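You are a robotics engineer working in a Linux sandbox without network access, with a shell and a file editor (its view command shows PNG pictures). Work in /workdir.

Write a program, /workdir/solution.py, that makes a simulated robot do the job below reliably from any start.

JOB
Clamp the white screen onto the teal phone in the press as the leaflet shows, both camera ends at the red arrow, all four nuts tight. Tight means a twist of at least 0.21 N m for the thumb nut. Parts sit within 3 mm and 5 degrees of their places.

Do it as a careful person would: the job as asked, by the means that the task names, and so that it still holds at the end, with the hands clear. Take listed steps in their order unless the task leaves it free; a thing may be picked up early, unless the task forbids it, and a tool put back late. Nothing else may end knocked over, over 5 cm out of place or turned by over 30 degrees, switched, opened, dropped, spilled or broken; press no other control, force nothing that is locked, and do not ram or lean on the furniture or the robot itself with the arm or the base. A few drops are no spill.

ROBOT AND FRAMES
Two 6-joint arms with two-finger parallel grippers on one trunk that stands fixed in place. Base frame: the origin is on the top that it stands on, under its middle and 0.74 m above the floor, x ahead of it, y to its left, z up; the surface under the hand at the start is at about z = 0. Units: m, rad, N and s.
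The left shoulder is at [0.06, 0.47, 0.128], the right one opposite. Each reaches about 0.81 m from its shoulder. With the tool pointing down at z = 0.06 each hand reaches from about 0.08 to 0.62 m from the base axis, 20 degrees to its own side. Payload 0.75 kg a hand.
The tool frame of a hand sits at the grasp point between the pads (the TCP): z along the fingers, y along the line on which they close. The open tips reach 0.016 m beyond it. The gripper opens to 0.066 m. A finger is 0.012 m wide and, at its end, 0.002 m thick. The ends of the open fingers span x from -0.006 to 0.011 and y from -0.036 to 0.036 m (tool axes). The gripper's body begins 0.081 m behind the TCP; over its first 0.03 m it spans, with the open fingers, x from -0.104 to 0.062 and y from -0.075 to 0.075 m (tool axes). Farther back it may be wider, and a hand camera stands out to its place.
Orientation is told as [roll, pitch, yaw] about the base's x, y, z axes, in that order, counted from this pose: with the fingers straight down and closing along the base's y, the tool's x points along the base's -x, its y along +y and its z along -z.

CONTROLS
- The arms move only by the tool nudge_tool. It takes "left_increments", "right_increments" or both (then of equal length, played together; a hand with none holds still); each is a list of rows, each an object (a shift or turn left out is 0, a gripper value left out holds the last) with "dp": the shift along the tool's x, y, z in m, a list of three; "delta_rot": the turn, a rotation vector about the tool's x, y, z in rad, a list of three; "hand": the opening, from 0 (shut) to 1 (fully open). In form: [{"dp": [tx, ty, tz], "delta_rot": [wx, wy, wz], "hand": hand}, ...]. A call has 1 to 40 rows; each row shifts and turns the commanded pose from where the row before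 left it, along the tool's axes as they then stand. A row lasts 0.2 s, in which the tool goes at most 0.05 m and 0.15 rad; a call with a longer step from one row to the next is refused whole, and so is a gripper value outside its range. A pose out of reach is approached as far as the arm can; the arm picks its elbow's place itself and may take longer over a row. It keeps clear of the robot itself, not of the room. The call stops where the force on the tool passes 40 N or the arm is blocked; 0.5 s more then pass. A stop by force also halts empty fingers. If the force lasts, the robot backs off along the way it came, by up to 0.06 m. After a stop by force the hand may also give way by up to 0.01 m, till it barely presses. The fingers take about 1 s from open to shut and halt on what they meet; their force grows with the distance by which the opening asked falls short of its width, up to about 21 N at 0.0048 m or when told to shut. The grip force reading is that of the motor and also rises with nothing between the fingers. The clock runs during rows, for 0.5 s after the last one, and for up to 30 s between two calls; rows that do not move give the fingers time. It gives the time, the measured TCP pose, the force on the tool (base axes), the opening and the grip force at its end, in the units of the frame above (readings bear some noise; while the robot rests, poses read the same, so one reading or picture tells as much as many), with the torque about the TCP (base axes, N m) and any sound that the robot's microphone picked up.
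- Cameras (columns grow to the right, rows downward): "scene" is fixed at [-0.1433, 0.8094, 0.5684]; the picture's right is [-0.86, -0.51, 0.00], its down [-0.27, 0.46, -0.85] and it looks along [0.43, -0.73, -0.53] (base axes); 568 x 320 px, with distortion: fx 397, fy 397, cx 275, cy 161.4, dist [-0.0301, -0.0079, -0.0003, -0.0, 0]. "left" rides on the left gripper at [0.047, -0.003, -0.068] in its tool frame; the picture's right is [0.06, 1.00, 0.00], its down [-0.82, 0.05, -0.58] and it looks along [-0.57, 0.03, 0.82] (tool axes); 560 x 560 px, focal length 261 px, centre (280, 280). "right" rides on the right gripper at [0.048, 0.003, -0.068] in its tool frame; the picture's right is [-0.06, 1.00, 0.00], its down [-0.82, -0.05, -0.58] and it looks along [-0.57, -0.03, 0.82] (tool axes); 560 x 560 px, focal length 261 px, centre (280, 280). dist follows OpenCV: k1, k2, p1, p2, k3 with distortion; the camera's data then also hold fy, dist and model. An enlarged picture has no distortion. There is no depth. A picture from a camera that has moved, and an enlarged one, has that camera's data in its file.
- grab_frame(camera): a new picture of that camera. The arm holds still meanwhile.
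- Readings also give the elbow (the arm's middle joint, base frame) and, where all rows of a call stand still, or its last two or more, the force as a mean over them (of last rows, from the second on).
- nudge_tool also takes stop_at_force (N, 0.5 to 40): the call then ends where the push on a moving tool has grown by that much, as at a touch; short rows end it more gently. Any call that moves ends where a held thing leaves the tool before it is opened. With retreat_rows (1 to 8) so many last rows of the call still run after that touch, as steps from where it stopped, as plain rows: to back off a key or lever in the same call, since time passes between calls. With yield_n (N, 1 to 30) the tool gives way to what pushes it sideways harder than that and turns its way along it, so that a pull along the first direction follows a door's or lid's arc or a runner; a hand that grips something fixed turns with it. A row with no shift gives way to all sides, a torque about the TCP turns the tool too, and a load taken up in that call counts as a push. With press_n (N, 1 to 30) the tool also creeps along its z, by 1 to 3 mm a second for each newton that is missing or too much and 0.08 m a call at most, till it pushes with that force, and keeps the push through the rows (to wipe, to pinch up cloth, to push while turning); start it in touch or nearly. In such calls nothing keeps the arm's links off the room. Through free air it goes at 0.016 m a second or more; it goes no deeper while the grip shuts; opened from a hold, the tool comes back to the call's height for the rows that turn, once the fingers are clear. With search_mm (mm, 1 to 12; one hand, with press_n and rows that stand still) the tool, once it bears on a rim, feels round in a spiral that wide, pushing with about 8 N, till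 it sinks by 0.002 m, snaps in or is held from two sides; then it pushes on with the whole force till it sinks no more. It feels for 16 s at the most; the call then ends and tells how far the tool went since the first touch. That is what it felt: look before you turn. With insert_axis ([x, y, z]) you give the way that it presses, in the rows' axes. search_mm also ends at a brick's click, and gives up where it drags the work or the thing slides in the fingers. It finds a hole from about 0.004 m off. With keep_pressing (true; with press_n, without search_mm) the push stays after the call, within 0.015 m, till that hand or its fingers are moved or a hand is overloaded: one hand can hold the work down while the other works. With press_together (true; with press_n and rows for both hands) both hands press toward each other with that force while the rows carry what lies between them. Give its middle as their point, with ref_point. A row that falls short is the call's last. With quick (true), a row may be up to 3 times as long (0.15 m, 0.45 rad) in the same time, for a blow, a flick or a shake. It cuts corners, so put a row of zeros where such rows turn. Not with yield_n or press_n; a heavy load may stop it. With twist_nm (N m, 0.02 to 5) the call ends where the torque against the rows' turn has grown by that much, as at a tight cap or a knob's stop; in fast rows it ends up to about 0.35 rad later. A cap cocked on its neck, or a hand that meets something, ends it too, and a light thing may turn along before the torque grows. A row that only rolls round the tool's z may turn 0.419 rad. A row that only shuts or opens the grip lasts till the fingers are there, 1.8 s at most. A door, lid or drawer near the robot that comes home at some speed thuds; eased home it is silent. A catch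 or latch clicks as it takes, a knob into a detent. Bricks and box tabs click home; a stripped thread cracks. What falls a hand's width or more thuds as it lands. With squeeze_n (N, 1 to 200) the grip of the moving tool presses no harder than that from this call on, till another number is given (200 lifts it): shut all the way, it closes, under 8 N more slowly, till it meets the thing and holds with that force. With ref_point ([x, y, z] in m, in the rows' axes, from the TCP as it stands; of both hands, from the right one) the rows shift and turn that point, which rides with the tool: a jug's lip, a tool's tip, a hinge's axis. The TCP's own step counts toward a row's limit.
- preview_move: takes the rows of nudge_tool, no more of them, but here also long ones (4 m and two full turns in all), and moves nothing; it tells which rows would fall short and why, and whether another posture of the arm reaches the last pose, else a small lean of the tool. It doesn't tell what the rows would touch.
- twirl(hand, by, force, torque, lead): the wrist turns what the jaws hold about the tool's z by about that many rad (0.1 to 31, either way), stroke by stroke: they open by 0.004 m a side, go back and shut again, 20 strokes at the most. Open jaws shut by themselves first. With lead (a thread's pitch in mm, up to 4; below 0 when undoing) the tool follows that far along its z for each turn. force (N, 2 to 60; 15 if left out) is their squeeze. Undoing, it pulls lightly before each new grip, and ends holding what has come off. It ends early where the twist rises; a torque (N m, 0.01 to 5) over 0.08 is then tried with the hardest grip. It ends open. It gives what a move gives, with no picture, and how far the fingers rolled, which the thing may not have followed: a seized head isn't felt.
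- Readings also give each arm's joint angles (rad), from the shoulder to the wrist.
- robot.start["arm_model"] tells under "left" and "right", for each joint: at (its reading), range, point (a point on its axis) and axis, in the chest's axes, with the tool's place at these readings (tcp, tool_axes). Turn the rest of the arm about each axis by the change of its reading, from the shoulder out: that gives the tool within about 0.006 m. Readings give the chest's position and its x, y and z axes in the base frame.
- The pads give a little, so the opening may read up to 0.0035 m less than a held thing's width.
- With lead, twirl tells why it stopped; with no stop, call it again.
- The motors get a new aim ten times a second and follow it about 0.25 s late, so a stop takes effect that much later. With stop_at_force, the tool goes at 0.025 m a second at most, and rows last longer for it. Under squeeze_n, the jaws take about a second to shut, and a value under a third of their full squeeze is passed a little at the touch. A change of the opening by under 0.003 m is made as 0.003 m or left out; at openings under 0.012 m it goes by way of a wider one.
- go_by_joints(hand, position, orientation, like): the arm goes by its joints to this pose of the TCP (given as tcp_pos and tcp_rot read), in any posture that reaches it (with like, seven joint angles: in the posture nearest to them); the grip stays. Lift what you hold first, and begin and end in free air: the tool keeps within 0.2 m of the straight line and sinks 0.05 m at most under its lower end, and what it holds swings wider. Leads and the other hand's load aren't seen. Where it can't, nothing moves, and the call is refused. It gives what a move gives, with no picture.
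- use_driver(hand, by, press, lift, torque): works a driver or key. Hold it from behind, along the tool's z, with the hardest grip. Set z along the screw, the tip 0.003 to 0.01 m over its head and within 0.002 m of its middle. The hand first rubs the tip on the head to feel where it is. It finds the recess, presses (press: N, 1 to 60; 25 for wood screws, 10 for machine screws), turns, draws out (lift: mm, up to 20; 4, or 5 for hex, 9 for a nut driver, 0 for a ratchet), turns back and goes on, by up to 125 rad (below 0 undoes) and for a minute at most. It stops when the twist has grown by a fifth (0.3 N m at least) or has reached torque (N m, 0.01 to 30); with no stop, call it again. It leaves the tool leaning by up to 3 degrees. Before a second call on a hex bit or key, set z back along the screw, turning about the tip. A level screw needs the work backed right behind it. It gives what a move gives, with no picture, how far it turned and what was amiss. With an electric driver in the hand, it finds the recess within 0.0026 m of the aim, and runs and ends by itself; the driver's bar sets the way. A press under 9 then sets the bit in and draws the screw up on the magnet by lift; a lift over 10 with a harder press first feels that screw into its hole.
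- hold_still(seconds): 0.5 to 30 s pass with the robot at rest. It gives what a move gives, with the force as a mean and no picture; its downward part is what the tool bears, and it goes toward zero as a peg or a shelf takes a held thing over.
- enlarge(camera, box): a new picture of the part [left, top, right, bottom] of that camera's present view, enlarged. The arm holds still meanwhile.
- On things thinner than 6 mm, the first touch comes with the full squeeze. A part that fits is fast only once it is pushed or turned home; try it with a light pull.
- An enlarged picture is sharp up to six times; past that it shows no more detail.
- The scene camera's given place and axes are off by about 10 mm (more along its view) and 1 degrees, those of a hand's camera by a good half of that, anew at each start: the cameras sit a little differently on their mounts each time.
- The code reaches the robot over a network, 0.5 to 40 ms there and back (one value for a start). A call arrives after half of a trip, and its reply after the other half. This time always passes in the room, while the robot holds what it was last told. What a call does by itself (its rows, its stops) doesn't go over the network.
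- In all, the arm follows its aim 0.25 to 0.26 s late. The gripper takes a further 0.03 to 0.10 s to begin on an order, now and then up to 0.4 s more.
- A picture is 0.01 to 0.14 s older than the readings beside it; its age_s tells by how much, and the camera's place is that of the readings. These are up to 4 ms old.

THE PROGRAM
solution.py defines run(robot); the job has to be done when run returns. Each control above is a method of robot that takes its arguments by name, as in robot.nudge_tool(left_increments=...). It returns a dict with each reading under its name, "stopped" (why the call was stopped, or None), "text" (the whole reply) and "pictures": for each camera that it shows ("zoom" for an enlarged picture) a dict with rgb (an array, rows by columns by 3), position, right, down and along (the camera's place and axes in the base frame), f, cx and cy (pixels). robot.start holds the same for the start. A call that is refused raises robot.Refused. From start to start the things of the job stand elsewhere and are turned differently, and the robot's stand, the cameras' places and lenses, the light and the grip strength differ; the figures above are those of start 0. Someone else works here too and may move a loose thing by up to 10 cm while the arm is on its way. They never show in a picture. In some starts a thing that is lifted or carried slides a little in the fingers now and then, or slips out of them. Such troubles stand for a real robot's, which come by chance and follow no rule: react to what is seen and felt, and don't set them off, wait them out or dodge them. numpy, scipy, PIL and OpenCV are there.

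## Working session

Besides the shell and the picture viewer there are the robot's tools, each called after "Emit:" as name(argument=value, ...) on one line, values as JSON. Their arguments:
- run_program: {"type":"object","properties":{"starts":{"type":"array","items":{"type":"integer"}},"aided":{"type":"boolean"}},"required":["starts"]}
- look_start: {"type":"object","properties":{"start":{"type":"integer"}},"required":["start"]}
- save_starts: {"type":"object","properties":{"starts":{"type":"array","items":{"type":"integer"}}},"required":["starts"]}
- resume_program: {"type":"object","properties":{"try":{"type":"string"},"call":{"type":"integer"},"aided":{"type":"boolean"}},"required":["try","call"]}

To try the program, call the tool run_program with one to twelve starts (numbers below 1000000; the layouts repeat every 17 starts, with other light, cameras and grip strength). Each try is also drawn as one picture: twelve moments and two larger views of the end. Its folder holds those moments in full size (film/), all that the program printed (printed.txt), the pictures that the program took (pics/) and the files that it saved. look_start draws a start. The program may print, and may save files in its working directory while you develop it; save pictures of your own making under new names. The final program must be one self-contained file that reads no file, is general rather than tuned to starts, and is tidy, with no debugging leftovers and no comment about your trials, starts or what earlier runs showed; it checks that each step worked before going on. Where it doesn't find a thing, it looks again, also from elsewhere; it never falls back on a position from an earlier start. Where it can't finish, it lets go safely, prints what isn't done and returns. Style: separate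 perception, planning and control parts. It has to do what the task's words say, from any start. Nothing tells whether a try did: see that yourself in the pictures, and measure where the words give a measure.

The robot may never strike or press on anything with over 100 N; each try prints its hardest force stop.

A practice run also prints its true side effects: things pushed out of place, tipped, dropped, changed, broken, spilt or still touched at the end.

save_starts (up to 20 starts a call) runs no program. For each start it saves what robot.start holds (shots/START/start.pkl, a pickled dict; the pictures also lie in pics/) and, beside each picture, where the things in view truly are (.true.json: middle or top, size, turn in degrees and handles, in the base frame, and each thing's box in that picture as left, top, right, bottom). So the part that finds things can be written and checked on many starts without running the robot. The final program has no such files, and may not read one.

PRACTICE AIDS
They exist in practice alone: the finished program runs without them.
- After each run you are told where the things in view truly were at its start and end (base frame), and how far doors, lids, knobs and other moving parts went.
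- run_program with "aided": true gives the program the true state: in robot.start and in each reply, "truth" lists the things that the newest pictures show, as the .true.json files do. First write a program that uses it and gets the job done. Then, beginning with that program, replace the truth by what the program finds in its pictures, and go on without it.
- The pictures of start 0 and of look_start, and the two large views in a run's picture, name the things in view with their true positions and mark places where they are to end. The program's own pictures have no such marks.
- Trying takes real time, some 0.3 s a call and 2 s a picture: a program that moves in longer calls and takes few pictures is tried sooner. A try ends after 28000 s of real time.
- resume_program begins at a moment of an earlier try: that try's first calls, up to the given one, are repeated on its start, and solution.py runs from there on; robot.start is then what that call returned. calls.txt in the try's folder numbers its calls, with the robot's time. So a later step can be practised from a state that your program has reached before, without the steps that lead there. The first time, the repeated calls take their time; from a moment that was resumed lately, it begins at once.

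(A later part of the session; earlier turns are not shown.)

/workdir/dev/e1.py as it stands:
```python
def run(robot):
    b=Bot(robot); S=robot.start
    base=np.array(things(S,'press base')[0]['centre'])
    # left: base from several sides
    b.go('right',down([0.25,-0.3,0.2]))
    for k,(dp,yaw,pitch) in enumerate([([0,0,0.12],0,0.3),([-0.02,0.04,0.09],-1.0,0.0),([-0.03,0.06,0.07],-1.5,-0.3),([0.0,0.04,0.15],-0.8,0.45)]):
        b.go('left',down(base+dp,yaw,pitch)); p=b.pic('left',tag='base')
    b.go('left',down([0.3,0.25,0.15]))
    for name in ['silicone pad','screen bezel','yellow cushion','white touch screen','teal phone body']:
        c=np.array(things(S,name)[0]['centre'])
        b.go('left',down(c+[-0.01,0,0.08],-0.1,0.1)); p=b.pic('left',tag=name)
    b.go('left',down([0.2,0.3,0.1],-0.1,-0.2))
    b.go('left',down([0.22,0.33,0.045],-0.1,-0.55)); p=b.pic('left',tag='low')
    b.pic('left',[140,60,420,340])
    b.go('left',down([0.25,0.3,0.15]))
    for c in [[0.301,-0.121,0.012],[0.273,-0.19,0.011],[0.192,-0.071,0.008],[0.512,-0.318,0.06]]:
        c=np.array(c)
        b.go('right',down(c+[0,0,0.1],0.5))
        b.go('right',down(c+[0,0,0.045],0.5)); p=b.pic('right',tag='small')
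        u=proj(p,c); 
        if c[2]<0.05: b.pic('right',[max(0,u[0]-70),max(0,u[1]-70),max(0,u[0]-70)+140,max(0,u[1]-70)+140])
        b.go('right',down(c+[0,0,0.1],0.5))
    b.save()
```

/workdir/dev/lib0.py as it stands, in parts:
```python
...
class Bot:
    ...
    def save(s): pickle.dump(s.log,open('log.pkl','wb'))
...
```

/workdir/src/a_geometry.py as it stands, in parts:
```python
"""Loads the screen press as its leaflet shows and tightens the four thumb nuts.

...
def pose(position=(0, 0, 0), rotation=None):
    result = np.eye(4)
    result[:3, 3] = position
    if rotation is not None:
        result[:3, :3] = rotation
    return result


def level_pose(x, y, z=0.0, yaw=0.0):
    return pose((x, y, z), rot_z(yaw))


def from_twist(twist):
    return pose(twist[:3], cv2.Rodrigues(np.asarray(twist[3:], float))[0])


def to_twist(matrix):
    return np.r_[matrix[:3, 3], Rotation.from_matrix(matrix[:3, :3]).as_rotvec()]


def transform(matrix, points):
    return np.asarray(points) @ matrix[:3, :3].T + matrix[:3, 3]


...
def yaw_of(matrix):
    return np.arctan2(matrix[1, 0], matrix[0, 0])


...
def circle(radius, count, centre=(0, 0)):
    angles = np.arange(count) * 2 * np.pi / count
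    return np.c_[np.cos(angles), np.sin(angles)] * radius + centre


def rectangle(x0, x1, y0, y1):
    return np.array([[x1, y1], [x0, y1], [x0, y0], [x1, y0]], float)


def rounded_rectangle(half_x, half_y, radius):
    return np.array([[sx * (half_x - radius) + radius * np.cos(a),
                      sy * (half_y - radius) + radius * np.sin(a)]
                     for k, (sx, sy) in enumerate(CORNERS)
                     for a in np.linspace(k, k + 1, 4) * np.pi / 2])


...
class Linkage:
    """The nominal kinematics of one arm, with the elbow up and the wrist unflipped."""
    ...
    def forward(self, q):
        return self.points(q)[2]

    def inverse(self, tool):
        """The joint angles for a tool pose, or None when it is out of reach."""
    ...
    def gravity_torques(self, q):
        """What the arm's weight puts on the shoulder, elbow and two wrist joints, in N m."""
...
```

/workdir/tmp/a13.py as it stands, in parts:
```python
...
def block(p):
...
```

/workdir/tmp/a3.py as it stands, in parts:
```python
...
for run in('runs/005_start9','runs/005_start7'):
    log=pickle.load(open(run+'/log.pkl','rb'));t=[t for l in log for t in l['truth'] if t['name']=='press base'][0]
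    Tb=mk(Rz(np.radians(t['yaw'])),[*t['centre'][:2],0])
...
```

View /workdir/tmp/a.png

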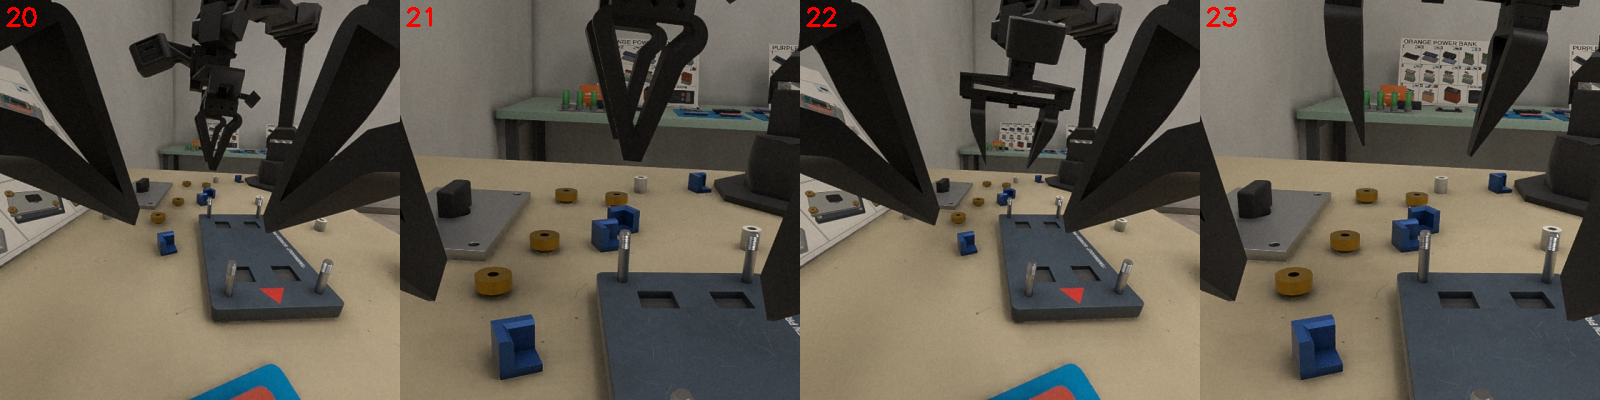

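```bash
cd /workdir && cat > src/b_things.py <<'E'


# ======================================================================================
# The things of the job: what they look like and where they belong
# ======================================================================================

OTHER, TABLE, LIGHT, SLATE, BLACK, BLUE, CYAN, TEAL, RED, YELLOW, HIDDEN = range(11)

BASE_TOP, STUD_TOP, STUD_RADIUS = 17.5, 56.0, 3.95
STUD = np.array([86.1, 46.05])
POCKET, POCKET_DEPTH = np.array([58.35, 25.35]), 5.6
BLOCK_HEIGHT, SLEEVE_HEIGHT, NUT_HEIGHT, PLATE_THICKNESS = 24.0, 21.0, 15.0, 8.0
REST_HEIGHT = 11.0


class Shape:
    """A rigid thing as edges, patches of colour and convex solids, in its own frame."""

    def __init__(self):
        self.edges = np.zeros((0, 6))
        self.patches = np.zeros((0, 3))
        self.colours = np.zeros(0, int)
        self.rods = []
        self.solids = []
        self.corners = np.zeros((0, 3))

    def line(self, start, end, count, margin=0.1):
        start, way = np.array(start, float), np.subtract(end, start)
        points = start + np.outer(np.linspace(margin, 1 - margin, count), way)
        self.edges = np.r_[self.edges, np.c_[points, np.tile(way / norm(way), (count, 1))]]

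    def loop(self, outline, z, count, margin=0.15):
        for start, end in zip(outline, np.roll(outline, 1, 0)):
            self.line((*start, z), (*end, z), count, margin)

    def border(self, x0, x1, y0, y1, z, radius, counts):
        """The straight stretches of a rectangle with rounded corners."""
        for y in (y0, y1):
            self.line((x0 + radius, y, z), (x1 - radius, y, z), counts[0], 0.02)
        for x in (x0, x1):
            self.line((x, y0 + radius, z), (x, y1 - radius, z), counts[1], 0.02)

    def ring(self, radius, z, count, centre=(0, 0)):
        unit = circle(1, count)
        self.edges = np.r_[self.edges, np.c_[unit * radius + centre, np.full(count, z),
                                             -unit[:, 1], unit[:, 0], np.zeros(count)]]

    def rod(self, radius, z0, z1, count, centre=(0, 0)):
        """An upright cylinder, whose two outlines depend on where it is seen from."""
        self.rods.append((np.array(centre, float), radius, np.linspace(z0, z1, count)))

    def paint(self, colour, places, z):
        places = np.reshape(places, (-1, 2))
        self.patches = np.r_[self.patches, np.c_[places, np.full(len(places), z)]]
        self.colours = np.r_[self.colours, np.full(len(places), colour)]

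    def solid(self, corners):
        planes = ConvexHull(corners).equations
        self.solids.append(planes[np.unique(planes.round(5), axis=0, return_index=True)[1]])
        self.corners = np.r_[self.corners, corners]

    def prism(self, outline, z0, z1):
        self.solid([(*point, z) for point in outline for z in (z0, z1)])

    def edges_from(self, eye):
        rows = [self.edges]
        for centre, radius, heights in self.rods:
            way = eye[:2] - centre
            half = np.arccos(radius / max(norm(way), radius))
            for angle in np.arctan2(way[1], way[0]) + np.array([half, -half]):
                x, y = centre + radius * np.array([np.cos(angle), np.sin(angle)])
                rows.append([(x, y, z, 0, 0, 1) for z in heights])
        return np.vstack(rows)

    def hides(self, eye, points, margin):
        """Which points the solids, grown by `margin`, hide from the eye."""
        hidden = np.zeros(len(points), bool)
        for planes in self.solids:
            near = planes[:, :3] @ eye + planes[:, 3] - margin
            far = points @ planes[:, :3].T + planes[:, 3] - margin
            cut = near / np.where(abs(near - far) < 1e-9, 1e-9, near - far)
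            enter = np.where((near > 0) & (far <= 0), cut, 0).max(1)
            leave = np.where((near <= 0) & (far > 0), cut, 1).min(1)
            hidden |= (enter < leave) & ~((near > 0) & (far > 0)).any(1)
        return hidden

    def distance(self, points):
        """A lower bound on each point's distance from the solids, negative inside."""
        return np.min([(points @ planes[:, :3].T + planes[:, 3]).max(1)
                       for planes in self.solids], axis=0)


def grid(xs, ys):
    return np.array(list(itertools.product(xs, ys)), float)


def stud_shape():
    shape = Shape()
    shape.ring(3.0, STUD_TOP, 20)
    shape.rod(STUD_RADIUS, STUD_TOP - 8, STUD_TOP - 1.5, 8)
    shape.prism(circle(STUD_RADIUS, 12), BASE_TOP, STUD_TOP - 1)
    return shape


def base_shape():
    shape = Shape()
    shape.border(-102, 102, -64, 64, BASE_TOP, 7, (36, 22))
    half = 12.35
    inner, outer = POCKET - half, POCKET + half
    for corner in CORNERS:
        pocket = rectangle(-half, half, -half, half) + POCKET * corner
        shape.loop(pocket, BASE_TOP, 6)
        shape.loop(pocket, BASE_TOP - POCKET_DEPTH, 4, 0.2)
        shape.rod(STUD_RADIUS, BASE_TOP + 5, STUD_TOP - 4, 6, STUD * corner)
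        shape.ring(3.0, STUD_TOP, 8, STUD * corner)
        shape.prism(circle(STUD_RADIUS, 8, STUD * corner), BASE_TOP, STUD_TOP - 1)
    shape.loop([(-98.7, 0), (-79.85, 13.65), (-79.85, -13.65)], BASE_TOP, 7)
    shape.prism(rounded_rectangle(102, 64, 7), 0, BASE_TOP - POCKET_DEPTH)
    for strip in ((-102, 102, outer[1], 64), (-102, 102, -64, -outer[1]),
                  (-102, 102, -inner[1], inner[1]), (-102, -outer[0], -64, 64),
                  (outer[0], 102, -64, 64), (-inner[0], inner[0], -64, 64)):
        shape.prism(rectangle(*strip), 0, BASE_TOP)
    shape.paint(SLATE, grid(np.linspace(-68, 68, 7), (-59, -43, 0, 43, 59)), BASE_TOP)
    shape.paint(SLATE, grid((-96, -78, 78, 96), (-28, 28)), BASE_TOP)
    shape.paint(SLATE, grid((80, 88, 96), (-6, 6)), BASE_TOP)
    shape.paint(RED, [(-83, -6), (-83, -2), (-83, 2), (-83, 6), (-87, -3.5), (-87, 0),
                      (-87, 3.5), (-91, 0)], BASE_TOP)
    return shape


def block_shape():
    shape = Shape()
    half, wall, lip, foot = 12.0, 3.95, 6.35, 0.7
    top, floor, bevel = BLOCK_HEIGHT, 5.55, BLOCK_HEIGHT - 2.4
    shape.loop([(half, half), (-half, half), (-half, lip), (lip, lip), (lip, -half),
                (half, -half)], top, 6)
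    for z in (bevel, floor):
        shape.line((-half, wall, z), (wall, wall, z), 6)
        shape.line((wall, -half, z), (wall, wall, z), 6)
    shape.line((-half, -half, floor), (wall, -half, floor), 6)
    shape.line((-half, -half, floor), (-half, wall, floor), 6)
    for x, y, z0, z1 in ((half, half, foot, top), (-half, half, foot, top),
                         (half, -half, foot, top), (-half, wall, floor, bevel),
                         (wall, -half, floor, bevel)):
        shape.line((x, y, z0), (x, y, z1), 6, 0.15)
    shape.line((-half, -half, foot), (-half, -half, floor), 2, 0.3)
    shape.loop(rectangle(-half, half, -half, half), foot, 7)
    shape.prism(rectangle(-half, half, -half, half), 0, floor)
    profile = ((half, 0), (half, top), (lip, top), (wall, bevel), (wall, 0))
    shape.solid([(u, side, z) for u, z in profile for side in (-half, half)])
    shape.solid([(side, u, z) for u, z in profile for side in (-half, half)])
    shape.paint(BLUE, [(9, t) for t in (-9, -3, 3, 9)] + [(t, 9) for t in (-9, -3, 3)], top)
    shape.paint(BLUE, grid((-9, -4, 1), (-9, -4, 1)), floor)
    for z in (4, 12, 20):
        shape.paint(BLUE, [(half, -8), (half, 8), (-8, half), (8, half), (-half, 8),
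                           (8, -half)], z)
    return shape


def sleeve_shape():
    shape = Shape()
    for z in (0, SLEEVE_HEIGHT):
        shape.ring(8.95, z, 30)
        shape.ring(4.5, z, 18)
        shape.paint(LIGHT, circle(6.7, 10), z)
    shape.rod(8.95, 2, SLEEVE_HEIGHT - 2, 9)
    shape.prism(circle(8.95, 30), 0, SLEEVE_HEIGHT)
    return shape


def nut_shape():
    shape = Shape()
    for z in (4.93, NUT_HEIGHT):
        shape.loop(circle(14, 12), z, 4, 0.2)
    shape.ring(4.29, NUT_HEIGHT, 18)
    shape.prism(circle(14, 12), 4.93, NUT_HEIGHT)
    shape.prism(circle(7, 12), 0, 4.93)
    shape.paint(YELLOW, np.r_[circle(11.5, 12), circle(7, 6)], NUT_HEIGHT)
    return shape


def plate_shape():
    shape = Shape()
    top = PLATE_THICKNESS
    shape.border(-100, 100, -60, 60, top, 3, (36, 22))
    shape.border(-100, 100, -60, 60, 0, 3, (18, 11))
    for corner in CORNERS:
        shape.ring(4.9, top, 12, STUD * corner)
    shape.prism(rectangle(-100, 100, -60, 60), 0, top)
    shape.prism(rectangle(-25, 25, -7.5, 7.5), top, 40)
    shape.paint(LIGHT, grid(np.linspace(-70, 70, 6), (-54, -34, 34, 54)), top)
    shape.paint(LIGHT, grid((-94, -74, -54, 54, 74, 94), (-22, 0, 22)), top)
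    shape.paint(BLACK, grid(np.linspace(-18, 18, 6), (-2, 2)), 40)
    return shape


def flat_shape(thickness, colour=None):
    shape = Shape()
    shape.border(-62, 62, -29, 29, thickness, 7.3, (24, 14))
    shape.border(-62, 62, -29, 29, 0, 7.3, (12, 7))
    shape.prism(rounded_rectangle(62, 29, 7.3), 0, thickness)
    if colour is not None:
        shape.paint(colour, grid(np.linspace(-57, 57, 9), (-25, -9, 9, 25)), thickness)
    return shape


def phone_shape():
    top = 6.5
    shape = flat_shape(top)
    shape.border(-23.3, 44.8, -22.5, 14.5, top, 3, (14, 8))
    shape.paint(BLACK, grid(np.linspace(-19, 40, 6), (-18, -4, 10)), top)
    shape.paint(TEAL, grid((-44, -37, -30), (-17, -6, 6, 17)), top)
    shape.paint(YELLOW, grid((51.5,), (-12, -6, 0, 6, 12)), top)
    return shape


def bezel_shape():
    top = 2.0
    shape = Shape()
    shape.border(-62, 62, -29, 29, top, 7.3, (20, 12))
    shape.border(-62, 62, -29, 29, 0, 7.3, (20, 12))
    for z in (0, top):
        shape.border(-59, 59, -26, 26, z, 5, (14, 8))
    for strip in ((-58, 58, 26, 29), (-58, 58, -29, -26), (59, 62, -25, 25),
                  (-62, -59, -25, 25)):
        shape.prism(rectangle(*strip), 0, top)
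    shape.paint(BLACK, grid(np.linspace(-52, 52, 10), (-27.5, 27.5)), top)
    shape.paint(BLACK, grid((-60.5, 60.5), np.linspace(-19, 19, 6)), top)
    return shape


def screen_shape():
    top = 3.0
    shape = flat_shape(top)
    shape.border(-48, 52, -26, 26, top, 2, (18, 12))
    shape.paint(BLACK, grid(np.linspace(-26, 46, 5), (-20, 0, 20)), top)
    shape.paint(LIGHT, grid((57,), np.linspace(-20, 20, 7)), top)
    shape.paint(LIGHT, grid((-50.5, -59), (-20, -10, 10, 20)), top)
    shape.paint(RED, grid((-44, -38), (15, 22)), top)
    return shape


FINGER_TIP, PAD_CENTRE = 16.13, 2.3


def finger_corners(gap, side):
    """The corners of one finger's hull in the tool frame, from the tip backward."""
    sections = ((0, -2.54, 7.13, 0, 2.25), (38, -16.3, 14.8, 3.85, 18.7),
                (75, -30, 32, 7.6, 28))
    return np.array([(x, side * (gap / 2 + y), FINGER_TIP - back)
                     for back, x0, x1, y0, y1 in sections for x in (x0, x1) for y in (y0, y1)])


def fingers_shape(gap):
    """The outlines that the two fingers show to their hand's camera."""
    shape = Shape()
    for side in (1, -1):
        mirror, shift = np.array([1, side, 1]), np.array([0, gap / 2, FINGER_TIP])
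        back, front, outer = shift + [[-2.54, 0.02, 0], [7.13, 0.08, 0], [7.13, 2.245, 0]]
        for start, end, count in ((back, back + 52 * np.array([-0.363, 0.101, -1]), 20),
                                  (back, front, 8),
                                  (outer, outer + 37 * np.array([0.202, 0.434, -1]), 16)):
            shape.line(start * mirror, end * mirror, count)
        for depth in (2, 6, 10, 14):
            shape.paint(BLACK, [(x, side * (gap / 2 + 0.1 * depth)) for x in (0, 5)],
                        FINGER_TIP - depth)
    return shape


@dataclass(eq=False)
class Kind:
    """One sort of thing.

    `period` is the turn after which it looks the same (0 for a round thing), `anchor` a point
    on its top with the colour seen there, `ground` the colour and `rest` the height of what it
    lies on at first.
    """
    name: str
    shape: Shape
    period: float
    anchor: tuple
    ground: int = TABLE
    rest: float = 0.0

    def __post_init__(self):
        self.low, self.high = self.shape.corners.min(0), self.shape.corners.max(0)
        self.radius = norm(self.shape.corners[:, :2], axis=1).max()
        self.height = self.high[2]


TURN = 2 * np.pi
BASE = Kind("press base", base_shape(), TURN, ((0, 0, BASE_TOP), SLATE))
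BLOCK = Kind("corner block", block_shape(), TURN, ((0, 0, 12), BLUE))
PAD = Kind("silicone pad", flat_shape(4.0, RED), TURN / 2, ((0, 0, 4), RED), CYAN, REST_HEIGHT)
PHONE = Kind("phone", phone_shape(), TURN, ((-37, 0, 6.5), TEAL), CYAN, REST_HEIGHT)
BEZEL = Kind("bezel", bezel_shape(), TURN / 2, ((0, 27.5, 2), BLACK), CYAN, REST_HEIGHT)
SCREEN = Kind("screen", screen_shape(), TURN, ((-41, 18, 3), RED), CYAN, REST_HEIGHT)
CUSHION = Kind("cushion", flat_shape(6.0, YELLOW), TURN / 2, ((0, 0, 6), YELLOW), CYAN,
               REST_HEIGHT)
SLEEVE = Kind("sleeve", sleeve_shape(), 0.0, ((6.7, 0, SLEEVE_HEIGHT), LIGHT))
PLATE = Kind("pressure plate", plate_shape(), TURN / 2, ((0, 0, 40), BLACK))
NUT = Kind("thumb nut", nut_shape(), TURN / 12, ((9, 0, NUT_HEIGHT), YELLOW))
FLATS = (PAD, PHONE, BEZEL, SCREEN, CUSHION)
E
cat > src/c_perception.py <<'E'


# ======================================================================================
# Perception
# ======================================================================================

def log_colours(rgb):
    """Redness, blueness and brightness, which a camera's cast and gain only shift."""
    logs = np.log(cv2.GaussianBlur(rgb.astype(np.float32), (0, 0), 0.7) + 8)
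    return np.dstack([logs[..., 0] - logs[..., 1], logs[..., 2] - logs[..., 1], logs[..., 1]])


def label_colours(relative):
    """Names each pixel's colour, given relative to that of the table."""
    red, blue, bright = np.moveaxis(relative, -1, 0)
    rules = ((RED, (red > 0.5) & (blue > -0.4)),
             (YELLOW, (blue < -0.3) | ((blue < -0.15) & (bright > 0.25))),
             (BLUE, (blue > 0.52) & (blue > 0.25 - 0.4 * red)),
             (BLACK, (bright < -1.05) & (red > -1.2)),
             (CYAN, red < -1.45),
             (TEAL, (red < -0.6) & (blue < 0.45)),
             (SLATE, (abs(red + 0.2) < 0.11) & (abs(blue - 0.3) < 0.085) & (bright < -0.15)),
             (TABLE, (abs(red) < 0.07) & (abs(blue + 0.02) < 0.075) & (bright > -0.8)),
             (LIGHT, (abs(red + 0.05) < 0.1) & (abs(blue - 0.14) < 0.1) & (bright > -0.75)))
    return np.select([rule for _, rule in rules], [label for label, _ in rules], OTHER)


class View:
    """One picture of a hand camera, with the joint angles and finger gap it was taken at."""

    def __init__(self, picture, side, q, gap):
        self.rgb, self.side, self.q, self.gap = picture["rgb"], side, q, gap
        self.focal = picture["f"]
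        self.centre = np.array([picture["cx"], picture["cy"]]) - 0.5
        self.size = np.array(self.rgb.shape[1::-1])
        self.image = self.labels = self.blocked = None
        self.levels = []

    def prepare(self, table_colour, mount=None):
        """Works out colours and edges; given the camera's mount, the fingers are blanked."""
        relative = log_colours(self.rgb) - table_colour
        self.labels = label_colours(relative)
        fingers = np.zeros(self.labels.shape, np.uint8)
        if mount is not None:
            for side in (1, -1):
                corners = transform(inv(mount), finger_corners(self.gap, side))
                corners[:, 2] = corners[:, 2].clip(8)
                cv2.fillConvexPoly(fingers, cv2.convexHull(self.project(corners).astype("i4")), 1)
            reach = 2 * int(self.focal / 60) + 1
            fingers = cv2.dilate(fingers, np.ones((reach, reach))) & (relative[..., 2] < -0.8)
            fingers &= np.isin(self.labels, (BLACK, OTHER))
            fingers = cv2.dilate(cv2.morphologyEx(fingers, cv2.MORPH_OPEN, np.ones((3, 3))),
                                 np.ones((7, 7)))
        self.blocked = fingers > 0
        self.labels[self.blocked] = HIDDEN
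        self.image = cv2.GaussianBlur(16 * np.sqrt(self.rgb.astype(np.float32) + 4), (0, 0), 0.7)
        gx, gy = (cv2.Sobel(self.image, -1, *order, scale=1 / 8) for order in ((1, 0), (0, 1)))
        gain = ~self.blocked / ((gx * gx + gy * gy).sum(2) + 20)
        layers = [(gx * gx - gy * gy).sum(2) * gain, (2 * gx * gy).sum(2) * gain]
        layers += [np.where(self.blocked, 0.35, self.labels == label) for label in range(HIDDEN)]
        stack = np.dstack(layers).astype(np.float32)
        self.levels = []
        for _ in range(6):
            level = cv2.copyMakeBorder(cv2.GaussianBlur(stack, (0, 0), 0.8), 1, 1, 1, 1,
                                       cv2.BORDER_CONSTANT)
            level[[0, -1], :, 2:] = level[:, [0, -1], 2:] = 0.3
            self.levels.append(level)
            stack = cv2.pyrDown(stack)
            stack[..., :2] *= 1.7
        return self

    def project(self, points):
        return points[..., :2] / np.maximum(points[..., 2:], 1) * self.focal + self.centre

    def rays(self, pixels):
        return np.c_[(pixels - self.centre) / self.focal, np.ones(len(pixels))]

    def shows(self, points):
        """Which points, in the camera's frame, lie in the picture and clear of the fingers."""
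        pixels = self.project(points)
        inside = (points[:, 2] > 10) & ((pixels > 3) & (pixels < self.size - 4)).all(1)
        x, y = pixels[inside].round().astype(int).T
        inside[inside] = ~self.blocked[y, x]
        return inside

    def look_up(self, level, poses, points, layers):
        """A layer's values where the points land under each of many poses."""
        pixels = self.project(points @ poses[:, :3, :3].transpose(0, 2, 1) + poses[:, None, :3, 3])
        stack = self.levels[level]
        x, y = ((pixels[..., k] / 2 ** level + 1.5).clip(0, stack.shape[1 - k] - 1).astype(int)
                for k in (0, 1))
        return [stack[y, x, layer] for layer in layers]

    def normals(self, place, edges):
        """The pixels of edge points and the unit normals of the edges there."""
        points = transform(place, edges[:, :3])
        pixels = self.project(points)
        along = self.project(points + 0.1 * edges[:, 3:] @ place[:3, :3].T) - pixels
        along /= norm(along, axis=1, keepdims=True) + 1e-9
        return pixels, np.c_[-along[:, 1], along[:, 0]]

    def nearest_edges(self, pixels, normals, reach):
        """How far along each normal the likeliest edge lies, and whether there is one."""
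        steps = np.arange(-reach - 2, reach + 3)
        along = np.c_[normals[:, 1], -normals[:, 0]]
        profile = 0
        for offset in (-1.5, -0.5, 0.5, 1.5):
            spots = ((pixels + offset * along)[:, None] + steps[:, None] * normals[:, None])
            profile += cv2.remap(self.image, spots.astype(np.float32), None, cv2.INTER_LINEAR,
                                 borderMode=cv2.BORDER_REPLICATE)
        slope = norm(profile[:, 2:] - profile[:, :-2], axis=2) / 14
        before, middle, after = slope[:, :-2], slope[:, 1:-1], slope[:, 2:]
        weight = ((middle >= before) & (middle > after) & (middle > 1.6)) * np.sqrt(
            middle.clip(0, 12)) * np.exp(-(steps[2:-2] / (0.8 * reach + 0.5)) ** 2)
        best = np.arange(len(pixels)), weight.argmax(1)
        bend = np.minimum(before[best] - 2 * middle[best] + after[best], -1e-6)
        offsets = best[1] - reach + (0.5 * (before[best] - after[best]) / bend).clip(-1, 1)
        return offsets, weight[best] > 0


@dataclass
class Sighting:
    """A thing's pose in a camera's frame, and how well the picture bears it out."""
    place: np.ndarray
    information: np.ndarray
    support: float
    colour: float
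    seen: float
    merit: float

    def good(self, least_seen=0.2):
        return self.support > 0.5 and self.colour > 0.55 and self.seen >= least_seen


class Matcher:
    """Finds a shape in a view near an expected pose: first by sampling, then by its edges.

    `screens` lists the shapes that may hide it, each with its pose in the camera's frame.
    """

    def __init__(self, view, shape, screens=()):
        self.view, self.shape = view, shape
        self.screens = [(screen, inv(place)) for screen, place in screens]
        self.random = np.random.default_rng(0)

    def visible(self, place):
        """The edge points and patches in sight, and their share of those facing the camera."""
        eye = inv(place)[:3, 3]
        edges = self.shape.edges_from(eye)
        points = np.r_[edges[:, :3], self.shape.patches]
        facing = ~self.shape.hides(eye, points, -0.1)
        points = transform(place, points)
        shown = facing & self.view.shows(points)
        for screen, into in self.screens:
            shown[shown] = ~screen.hides(into[:3, 3], transform(into, points[shown]), 1.0)
        count = len(edges)
        return edges[shown[:count]], shown[count:], shown[:count].sum() / facing[:count].sum()

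    def jacobian(self, place, points, normals):
        """How far points move along the normals, in pixels, with a twist of the shape."""
        seen = transform(place, points)
        slope = np.c_[normals, -(normals * seen[:, :2]).sum(1) / seen[:, 2]]
        slope = slope * self.view.focal / seen[:, 2:] @ place[:3, :3]
        return np.c_[slope, np.cross(points, slope)]

    def sample(self, place, root, edges, patches):
        """Anneals a crowd of poses over ever sharper maps; returns a few distinct leaders."""
        view = self.view
        edges = edges[::1 + len(edges) // 130]
        pixels, normals = view.normals(place, edges)
        motion = self.jacobian(place, edges[:, :3], normals) @ root
        _, strength, axes = np.linalg.svd(motion / np.sqrt(len(edges)), full_matrices=False)
        strength = np.maximum(strength, 1e-6)
        root = root @ axes.T
        double = np.c_[normals[:, 0] ** 2 - normals[:, 1] ** 2, 2 * normals.prod(1)]
        coarsest = np.log2(max(1.0, min(strength[0] / 2, norm(np.ptp(pixels, axis=0)) / 24)))
        first = min(int(round(coarsest)), len(view.levels) - 1)
        crowd = np.r_[np.zeros((1, 6)), 1.2 * self.random.standard_normal((2500, 6))]
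        for level in (first, *range(first, -1, -1)):
            twists = crowd @ root.T
            poses = np.tile(np.eye(4), (len(crowd), 1, 1))
            poses[:, :3, :3] = Rotation.from_rotvec(twists[:, 3:]).as_matrix()
            poses[:, :3, 3] = twists[:, :3]
            poses = place @ poses
            cosine, sine = view.look_up(level, poses, edges[:, :3], (0, 1))
            score = (cosine * double[:, 0] + sine * double[:, 1]).mean(1)
            if patches.any():
                score += 0.5 * view.look_up(level, poses, self.shape.patches[patches],
                                            [2 + self.shape.colours[patches]])[0].mean(1)
            order = np.argsort(0.004 * (crowd ** 2).sum(1) - score)
            leaders = []
            while len(order) and len(leaders) < 30:
                leaders.append(order[0])
                apart = norm((crowd[order] - crowd[order[0]]) * strength, axis=1)
                order = order[apart > 0.8 * 2 ** level]
            spread = np.minimum(0.6 * 2 ** level / strength, 0.6)
            best = poses[leaders]
            crowd = np.repeat(crowd[leaders], 40, axis=0)
            jitter = spread * self.random.standard_normal(crowd.shape)
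            jitter[::40] = 0
            crowd += jitter
        return best[[k for k in (0, 1, 4, 12) if k < len(best)]]

    def refine(self, place, expected, prior):
        """Pulls the shape's edges onto the picture's, with `prior` holding it to `expected`."""
        view = self.view
        for reach in (4, 3, 2, 2):
            if reach != 3:
                edges, patches, seen = self.visible(place)
            if len(edges) < 12:
                return None
            points = edges[:, :3]
            pixels, normals = view.normals(place, edges)
            offsets, found = view.nearest_edges(pixels, normals, reach)
            targets = pixels + offsets[:, None] * normals
            for _ in range(3):
                misses = ((targets - view.project(transform(place, points))) * normals).sum(1)
                weights = found / (1 + (misses / (0.4 + 0.15 * reach)) ** 2) ** 2
                weights *= 16 * min(1.0, 30 / len(edges))
                jacobian = self.jacobian(place, points, normals)
                information = jacobian.T @ (jacobian * weights[:, None])
                strayed = to_twist(inv(expected) @ place)
                place = place @ from_twist(np.linalg.solve(
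                    information + prior, jacobian.T @ (weights * misses) - prior @ strayed))
        support = np.mean(found & (abs(misses) < 0.7 + view.focal / 2500))
        colour = 1.0
        if patches.sum() > 3:
            x, y = view.project(transform(place, self.shape.patches[patches])).round().T
            shown = view.labels[y.clip(0, view.size[1] - 1).astype(int),
                                x.clip(0, view.size[0] - 1).astype(int)]
            colour = np.mean(shown == self.shape.colours[patches])
        merit = (support + 0.5 * colour) * seen ** 0.15 - 0.004 * strayed @ prior @ strayed
        return Sighting(place, information, support, colour, seen, merit)

    def locate(self, expected, covariance):
        """The best sighting, given the covariance of the twist from the expected pose."""
        edges, patches, _ = self.visible(expected)
        if len(edges) < 12:
            return None
        covariance = covariance + 1e-9 * np.eye(6)
        starts = self.sample(expected, np.linalg.cholesky(covariance), edges, patches)
        return best_of(self.refine(start, expected, inv(covariance)) for start in starts)


def best_of(sightings):
    return max((s for s in sightings if s is not None), key=lambda s: s.merit, default=None)


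def spread(shift, lift, tilt, yaw):
    """The covariance of a twist with these standard deviations."""
    return np.diag(np.square([shift, shift, lift, tilt, tilt, yaw]))


def adjoint(matrix):
    """Carries twists from the frame that `matrix` places into the frame it is placed in."""
    rotation = matrix[:3, :3]
    return np.block([[rotation, np.cross(matrix[:3, 3], rotation.T).T],
                     [np.zeros((3, 3)), rotation]])


def on_plane(camera, rays, height):
    """Where a camera's rays meet a level plane; those that miss it land far away."""
    ways = rays @ camera[:3, :3].T
    return camera[:3, 3] + ways * (height - camera[2, 3]) / np.minimum(ways[:, 2:], -1e-3)


def in_workspace(points):
    return (abs(points[..., 0] - 300) < 420) & (abs(points[..., 1]) < 660)


def table_colour_of(views, cameras):
    """The table's colour as one camera renders it."""
    samples = []
    for view, camera in zip(views, cameras):
        pixels = grid(range(4, view.size[0], 8), range(4, view.size[1], 8))
        ground = on_plane(camera, view.rays(pixels), 0)
        x, y = pixels[(abs(ground[:, 0] - 250) < 230) & (abs(ground[:, 1]) < 500)].astype(int).T
        colours = log_colours(view.rgb)[y, x]
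        samples.append(colours[(colours[:, 2] > np.log(80)) & (abs(colours[:, 0] - 0.05) < 0.2)
                               & (abs(colours[:, 1] + 0.2) < 0.22)])
    return np.median(np.vstack(samples), axis=0)


def guesses(view, camera, kind, height):
    """Level poses at which a view's colours suggest a thing of this kind, with their scores."""
    (anchor, colour), shape = kind.anchor, kind.shape
    step = np.clip(kind.radius / 14, 2.5, 7)
    spots = on_plane(camera, view.rays(np.argwhere(view.labels == colour)[:, ::-1]),
                     height + anchor[2])
    spots = spots[in_workspace(spots) & (norm(spots - camera[:3, 3], axis=1) < 620)]
    spots = np.unique((spots[:, :2] / step).round(), axis=0) * step
    if not len(spots):
        return []
    count = int(np.clip(kind.period * kind.radius / 8, 1, 72))
    turns = np.array([level_pose(0, 0, height, kind.period * k / count) for k in range(count)])
    poses = np.repeat(turns[None], len(spots), axis=0)
    poses[..., :2, 3] = spots[:, None] - turns[:, :2, :3] @ anchor
    poses = poses.reshape(-1, 4, 4)
    upper = ~shape.hides(np.array([0, 0, 1e4]), shape.patches, -0.1)
    around = rounded_rectangle(*(kind.high[:2] + 9), min(kind.high[1] + 8, 20))
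    around = np.r_[around, (around + np.roll(around, 1, 0))[::4] / 2]
    points = np.r_[shape.patches[upper], np.c_[around, np.zeros(len(around))]]
    layers = 2 + np.r_[shape.colours[upper], np.full(len(around), kind.ground)]
    weights = np.r_[np.full(upper.sum(), 0.7 / upper.sum()), np.full(len(around), 0.3 / len(around))]
    level = 1 if kind.radius > 30 else 0
    scores = np.concatenate([view.look_up(level, inv(camera) @ part, points, [layers])[0] @ weights
                             for part in np.array_split(poses, 1 + len(poses) // 8000)])
    order = np.argsort(-scores)
    order = order[scores[order] > 0.45]
    found = []
    while len(order) and len(found) < 6:
        found.append((scores[order[0]], poses[order[0]]))
        order = order[norm(poses[order, :2, 3] - poses[order[0], :2, 3], axis=1) > kind.high[1] + 8]
    return found


class Calibration:
    """A Kalman filter over where the hands and cameras truly are, and over the press's place.

    Each arm has offsets on its joints, a give under its own weight, a twist of its stand and a
    twist of its camera's mount.
    """

    ARM_SPREAD = np.r_[0.03, 0.02, 0.02, 0.06, 0.06, 0.06, 0.002, 0.003, 0.015, 0.015,
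                       5, 5, 4, 0.008, 0.008, 0.01, 4.5, 4.5, 6.5, 0.012, 0.012, 0.012]
    JITTER = spread(0.3, 0.3, 0.0016, 0.0012)

    def __init__(self, linkages, mounts):
        self.linkages, self.mounts = linkages, mounts
        size = len(self.ARM_SPREAD)
        self.slots = {side: slice(3 + k * size, 3 + (k + 1) * size) for k, side in enumerate(mounts)}
        self.state = np.zeros(3 + 2 * size)
        self.covariance = np.diag(np.r_[0, 0, 0, self.ARM_SPREAD, self.ARM_SPREAD] ** 2)

    def _errors(self, side, q, state):
        values = (self.state if state is None else state)[self.slots[side]]
        linkage = self.linkages[side]
        offsets = values[:6] + np.r_[0, values[6:10] * linkage.gravity_torques(q), 0]
        return offsets, pose(linkage.shoulder) @ from_twist(values[10:16]) @ pose(-linkage.shoulder)

    def tool(self, side, q, state=None):
        offsets, stand = self._errors(side, q, state)
        return stand @ self.linkages[side].forward(q + offsets)

    def joints(self, side, tool):
        """The joint readings at which the tool truly has this pose, or None."""
        _, stand = self._errors(side, np.zeros(6), None)
        q = self.linkages[side].inverse(inv(stand) @ tool)
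        return None if q is None else q - self._errors(side, q, None)[0]

    def mount(self, side, state=None):
        values = (self.state if state is None else state)[self.slots[side]]
        return self.mounts[side] @ from_twist(values[16:])

    def camera(self, view, state=None):
        return self.tool(view.side, view.q, state) @ self.mount(view.side, state)

    def press(self, state=None):
        x, y, yaw = (self.state if state is None else state)[:3]
        return level_pose(x, y, 0, yaw)

    def loosen_press(self, shift, yaw, place=None):
        """Allows for the press having moved, to about `place` if that is given."""
        if place is not None:
            self.state[:3] = (*place[:2, 3], yaw_of(place))
        self.covariance[:3, :3] += np.diag(np.square([shift, shift, yaw]))

    def _linearise(self, predict, state):
        expected = predict(state)
        steps = 1e-5 * np.eye(len(state))
        back = inv(expected)
        return expected, np.array([to_twist(back @ predict(state + s)) for s in steps]).T / 1e-5

    def expect(self, side, predict):
        """A predicted pose in the camera's frame, its covariance, and the part due to jitter."""
        expected, jacobian = self._linearise(predict, self.state)
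        carry = adjoint(inv(self.mount(side) @ expected))
        jitter = carry @ self.JITTER @ carry.T
        return expected, jacobian @ self.covariance @ jacobian.T + jitter, jitter

    def learn(self, predict, sighting, jitter):
        noise = inv(sighting.information + 1e-4 * np.eye(6)) + jitter
        state = self.state
        for _ in range(3):
            expected, jacobian = self._linearise(predict, state)
            surprise = to_twist(inv(expected) @ sighting.place) + jacobian @ (state - self.state)
            gain = self.covariance @ jacobian.T @ inv(jacobian @ self.covariance @ jacobian.T + noise)
            state = self.state + gain @ surprise
        keep = np.eye(len(state)) - gain @ jacobian
        self.state = state
        self.covariance = keep @ self.covariance @ keep.T + gain @ noise @ gain.T
E
cat > dev/off.py <<'E'
# offline helpers
import pickle,sys,glob
from PIL import Image
for f in sorted(glob.glob('/workdir/src/*.py')): exec(compile(open(f).read(),f,'exec'))
np.set_printoptions(precision=2,suppress=True,linewidth=170)
LK={'left':Linkage((60,470,128)),'right':Linkage((60,-470,128))}
def rdt(r,a): return pose(np.array(r[a+'_tcp_pos'])*1e3,Rotation.from_euler('xyz',r[a+'_tcp_rot']).as_matrix()@FINGERS_DOWN)
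def campose(p):
    u,_,v=np.linalg.svd(np.c_[p['right'],p['down'],p['along']]);return pose(np.array(p['position'])*1e3,u@v)
def mkview(l): a=l['arm'];return View(l['pic'],a,LK[a].inverse(rdt(l['r'],a)),l['r'][a+'_finger_gap']*1e3)
PAL=np.array([(128,0,128),(190,170,120),(255,255,255),(70,90,120),(0,0,0),(0,0,255),(0,220,255),(0,130,110),(255,0,0),(255,220,0),(60,60,60)],np.uint8)
def draw(v,items,S=1,labels=False,screens=()):
    im=cv2.resize(PAL[v.labels] if labels else v.rgb,None,fx=S,fy=S,interpolation=cv2.INTER_CUBIC)
    for sh,T in items:
        e,p,_=Matcher(v,sh,screens).visible(T)
        for pts,c in((e[:,:3],(0,255,0)),(sh.patches[p],(255,0,255))):
            for u in v.project(transform(T,pts)): cv2.circle(im,tuple((((u+.5)*S-.5)*8).astype(int)),7,c,-1,cv2.LINE_AA,3)
    return np.ascontiguousarray(im[::-1,::-1])
def montage(ims,nc,path='/workdir/tmp/a.png',size=None):
    ims=[cv2.resize(i,(size,size),interpolation=cv2.INTER_AREA) if size else i for i in ims]
    while len(ims)%nc: ims.append(ims[0]*0)
    Image.fromarray(np.vstack([np.hstack(ims[i:i+nc]) for i in range(0,len(ims),nc)])).save(path)
def show(s): return 'None' if s is None else 'sup %.2f col %.2f seen %.2f merit %.2f'%(s.support,s.colour,s.seen,s.merit)
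E
cat > tmp/c2.py <<'E'
exec(open('/workdir/dev/off.py').read())
ims=[]
for s in range(100,108):
    log=pickle.load(open(f'runs/014_start{s}/log.pkl','rb'));S=log[-1];V=[mkview(l) for l in log[:10]]
    cal=Calibration(LK,{a:inv(rdt(S,a))@campose(S['pictures'][a]) for a in LK});tc={}
    for a in LK:
        vs=[v for v in V if v.side==a];tc[a]=table_colour_of(vs,[cal.camera(v) for v in vs]);out=[]
        for v in vs[:3]:
            t=time.time();v.prepare(tc[a]);pred=lambda x:inv(cal.mount(a,x));E,C,_=cal.expect(a,pred);sg=Matcher(v,fingers_shape(v.gap)).locate(E,C)
            out.append('%.2f/%.2f'%(sg.support,sg.colour))
            if sg.good(): cal.learn(pred,sg,spread(.1,.1,.002,.002))
        print(s,a,out,cal.state[cal.slots[a]][16:]*[1,1,1,57,57,57],'%.2fs'%(time.time()-t))
    for v in V: v.prepare(tc[v.side],cal.mount(v.side))
    if s in(100,103): ims+=[draw(V[i],[],labels=True) for i in(0,1,6,7)]
montage(ims,4,size=480)
E
python tmp/c2.py
```

```text
100 left ['0.99/1.00', '1.00/1.00', '1.00/1.00'] [ 0.1   2.38  2.43 -0.24  0.67 -0.04] 0.10s
100 right ['0.98/1.00', '0.98/1.00', '1.00/1.00'] [ 2.14 -2.28  6.43  0.6   0.21 -0.21] 0.11s
101 left ['0.99/1.00', '0.95/1.00', '1.00/1.00'] [-5.95 -0.35  3.27 -0.22  0.18  0.06] 0.09s
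101 right ['0.98/1.00', '1.00/1.00', '1.00/1.00'] [-6.42  2.44 -6.72  0.12 -0.63  0.08] 0.09s
102 left ['0.98/1.00', '0.98/1.00', '0.98/1.00'] [ 3.06 -7.28  2.65 -0.19 -0.09  0.27] 0.09s
102 right ['1.00/1.00', '0.98/1.00', '1.00/1.00'] [ 0.04 -5.78  9.99  0.12  0.02 -0.05] 0.09s
103 left ['0.99/1.00', '1.00/1.00', '1.00/1.00'] [ 1.82  2.01 -3.45 -0.52  0.87  0.24] 0.10s
103 right ['0.97/1.00', '1.00/1.00', '1.00/1.00'] [-1.74  0.15 11.49 -0.21 -0.17 -0.71] 0.08s
104 left ['0.99/1.00', '0.97/1.00', '0.97/1.00'] [ 1.51  0.42 -4.62  0.01  0.37 -0.45] 0.09s
104 right ['0.99/1.00', '0.98/1.00', '1.00/1.00'] [ 3.32 -4.36  6.55  0.3  -0.68  0.02] 0.10s
105 left ['0.99/1.00', '0.97/1.00', '0.97/1.00'] [-1.93  5.66  3.09  0.18 -0.27  0.68] 0.09s
105 right ['0.97/1.00', '0.94/1.00', '0.99/1.00'] [-0.78 -0.91 15.86 -0.21 -0.19 -0.57] 0.09s
106 left ['0.99/1.00', '0.97/1.00', '0.99/1.00'] [-2.52 -0.27  7.33 -0.03 -0.55  0.69] 0.09s
106 right ['0.99/1.00', '0.98/1.00', '1.00/1.00'] [ 0.91  1.31 -9.3  -0.03 -0.32 -0.22] 0.08s
107 left ['1.00/1.00', '0.99/1.00', '0.90/1.00'] [-5.49  1.98 -3.61 -0.02  0.46  0.3 ] 0.09s
107 right ['1.00/1.00', '0.98/1.00', '1.00/1.00'] [-3.23 -0.77  8.08  0.02  0.2   0.04] 0.09s
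```

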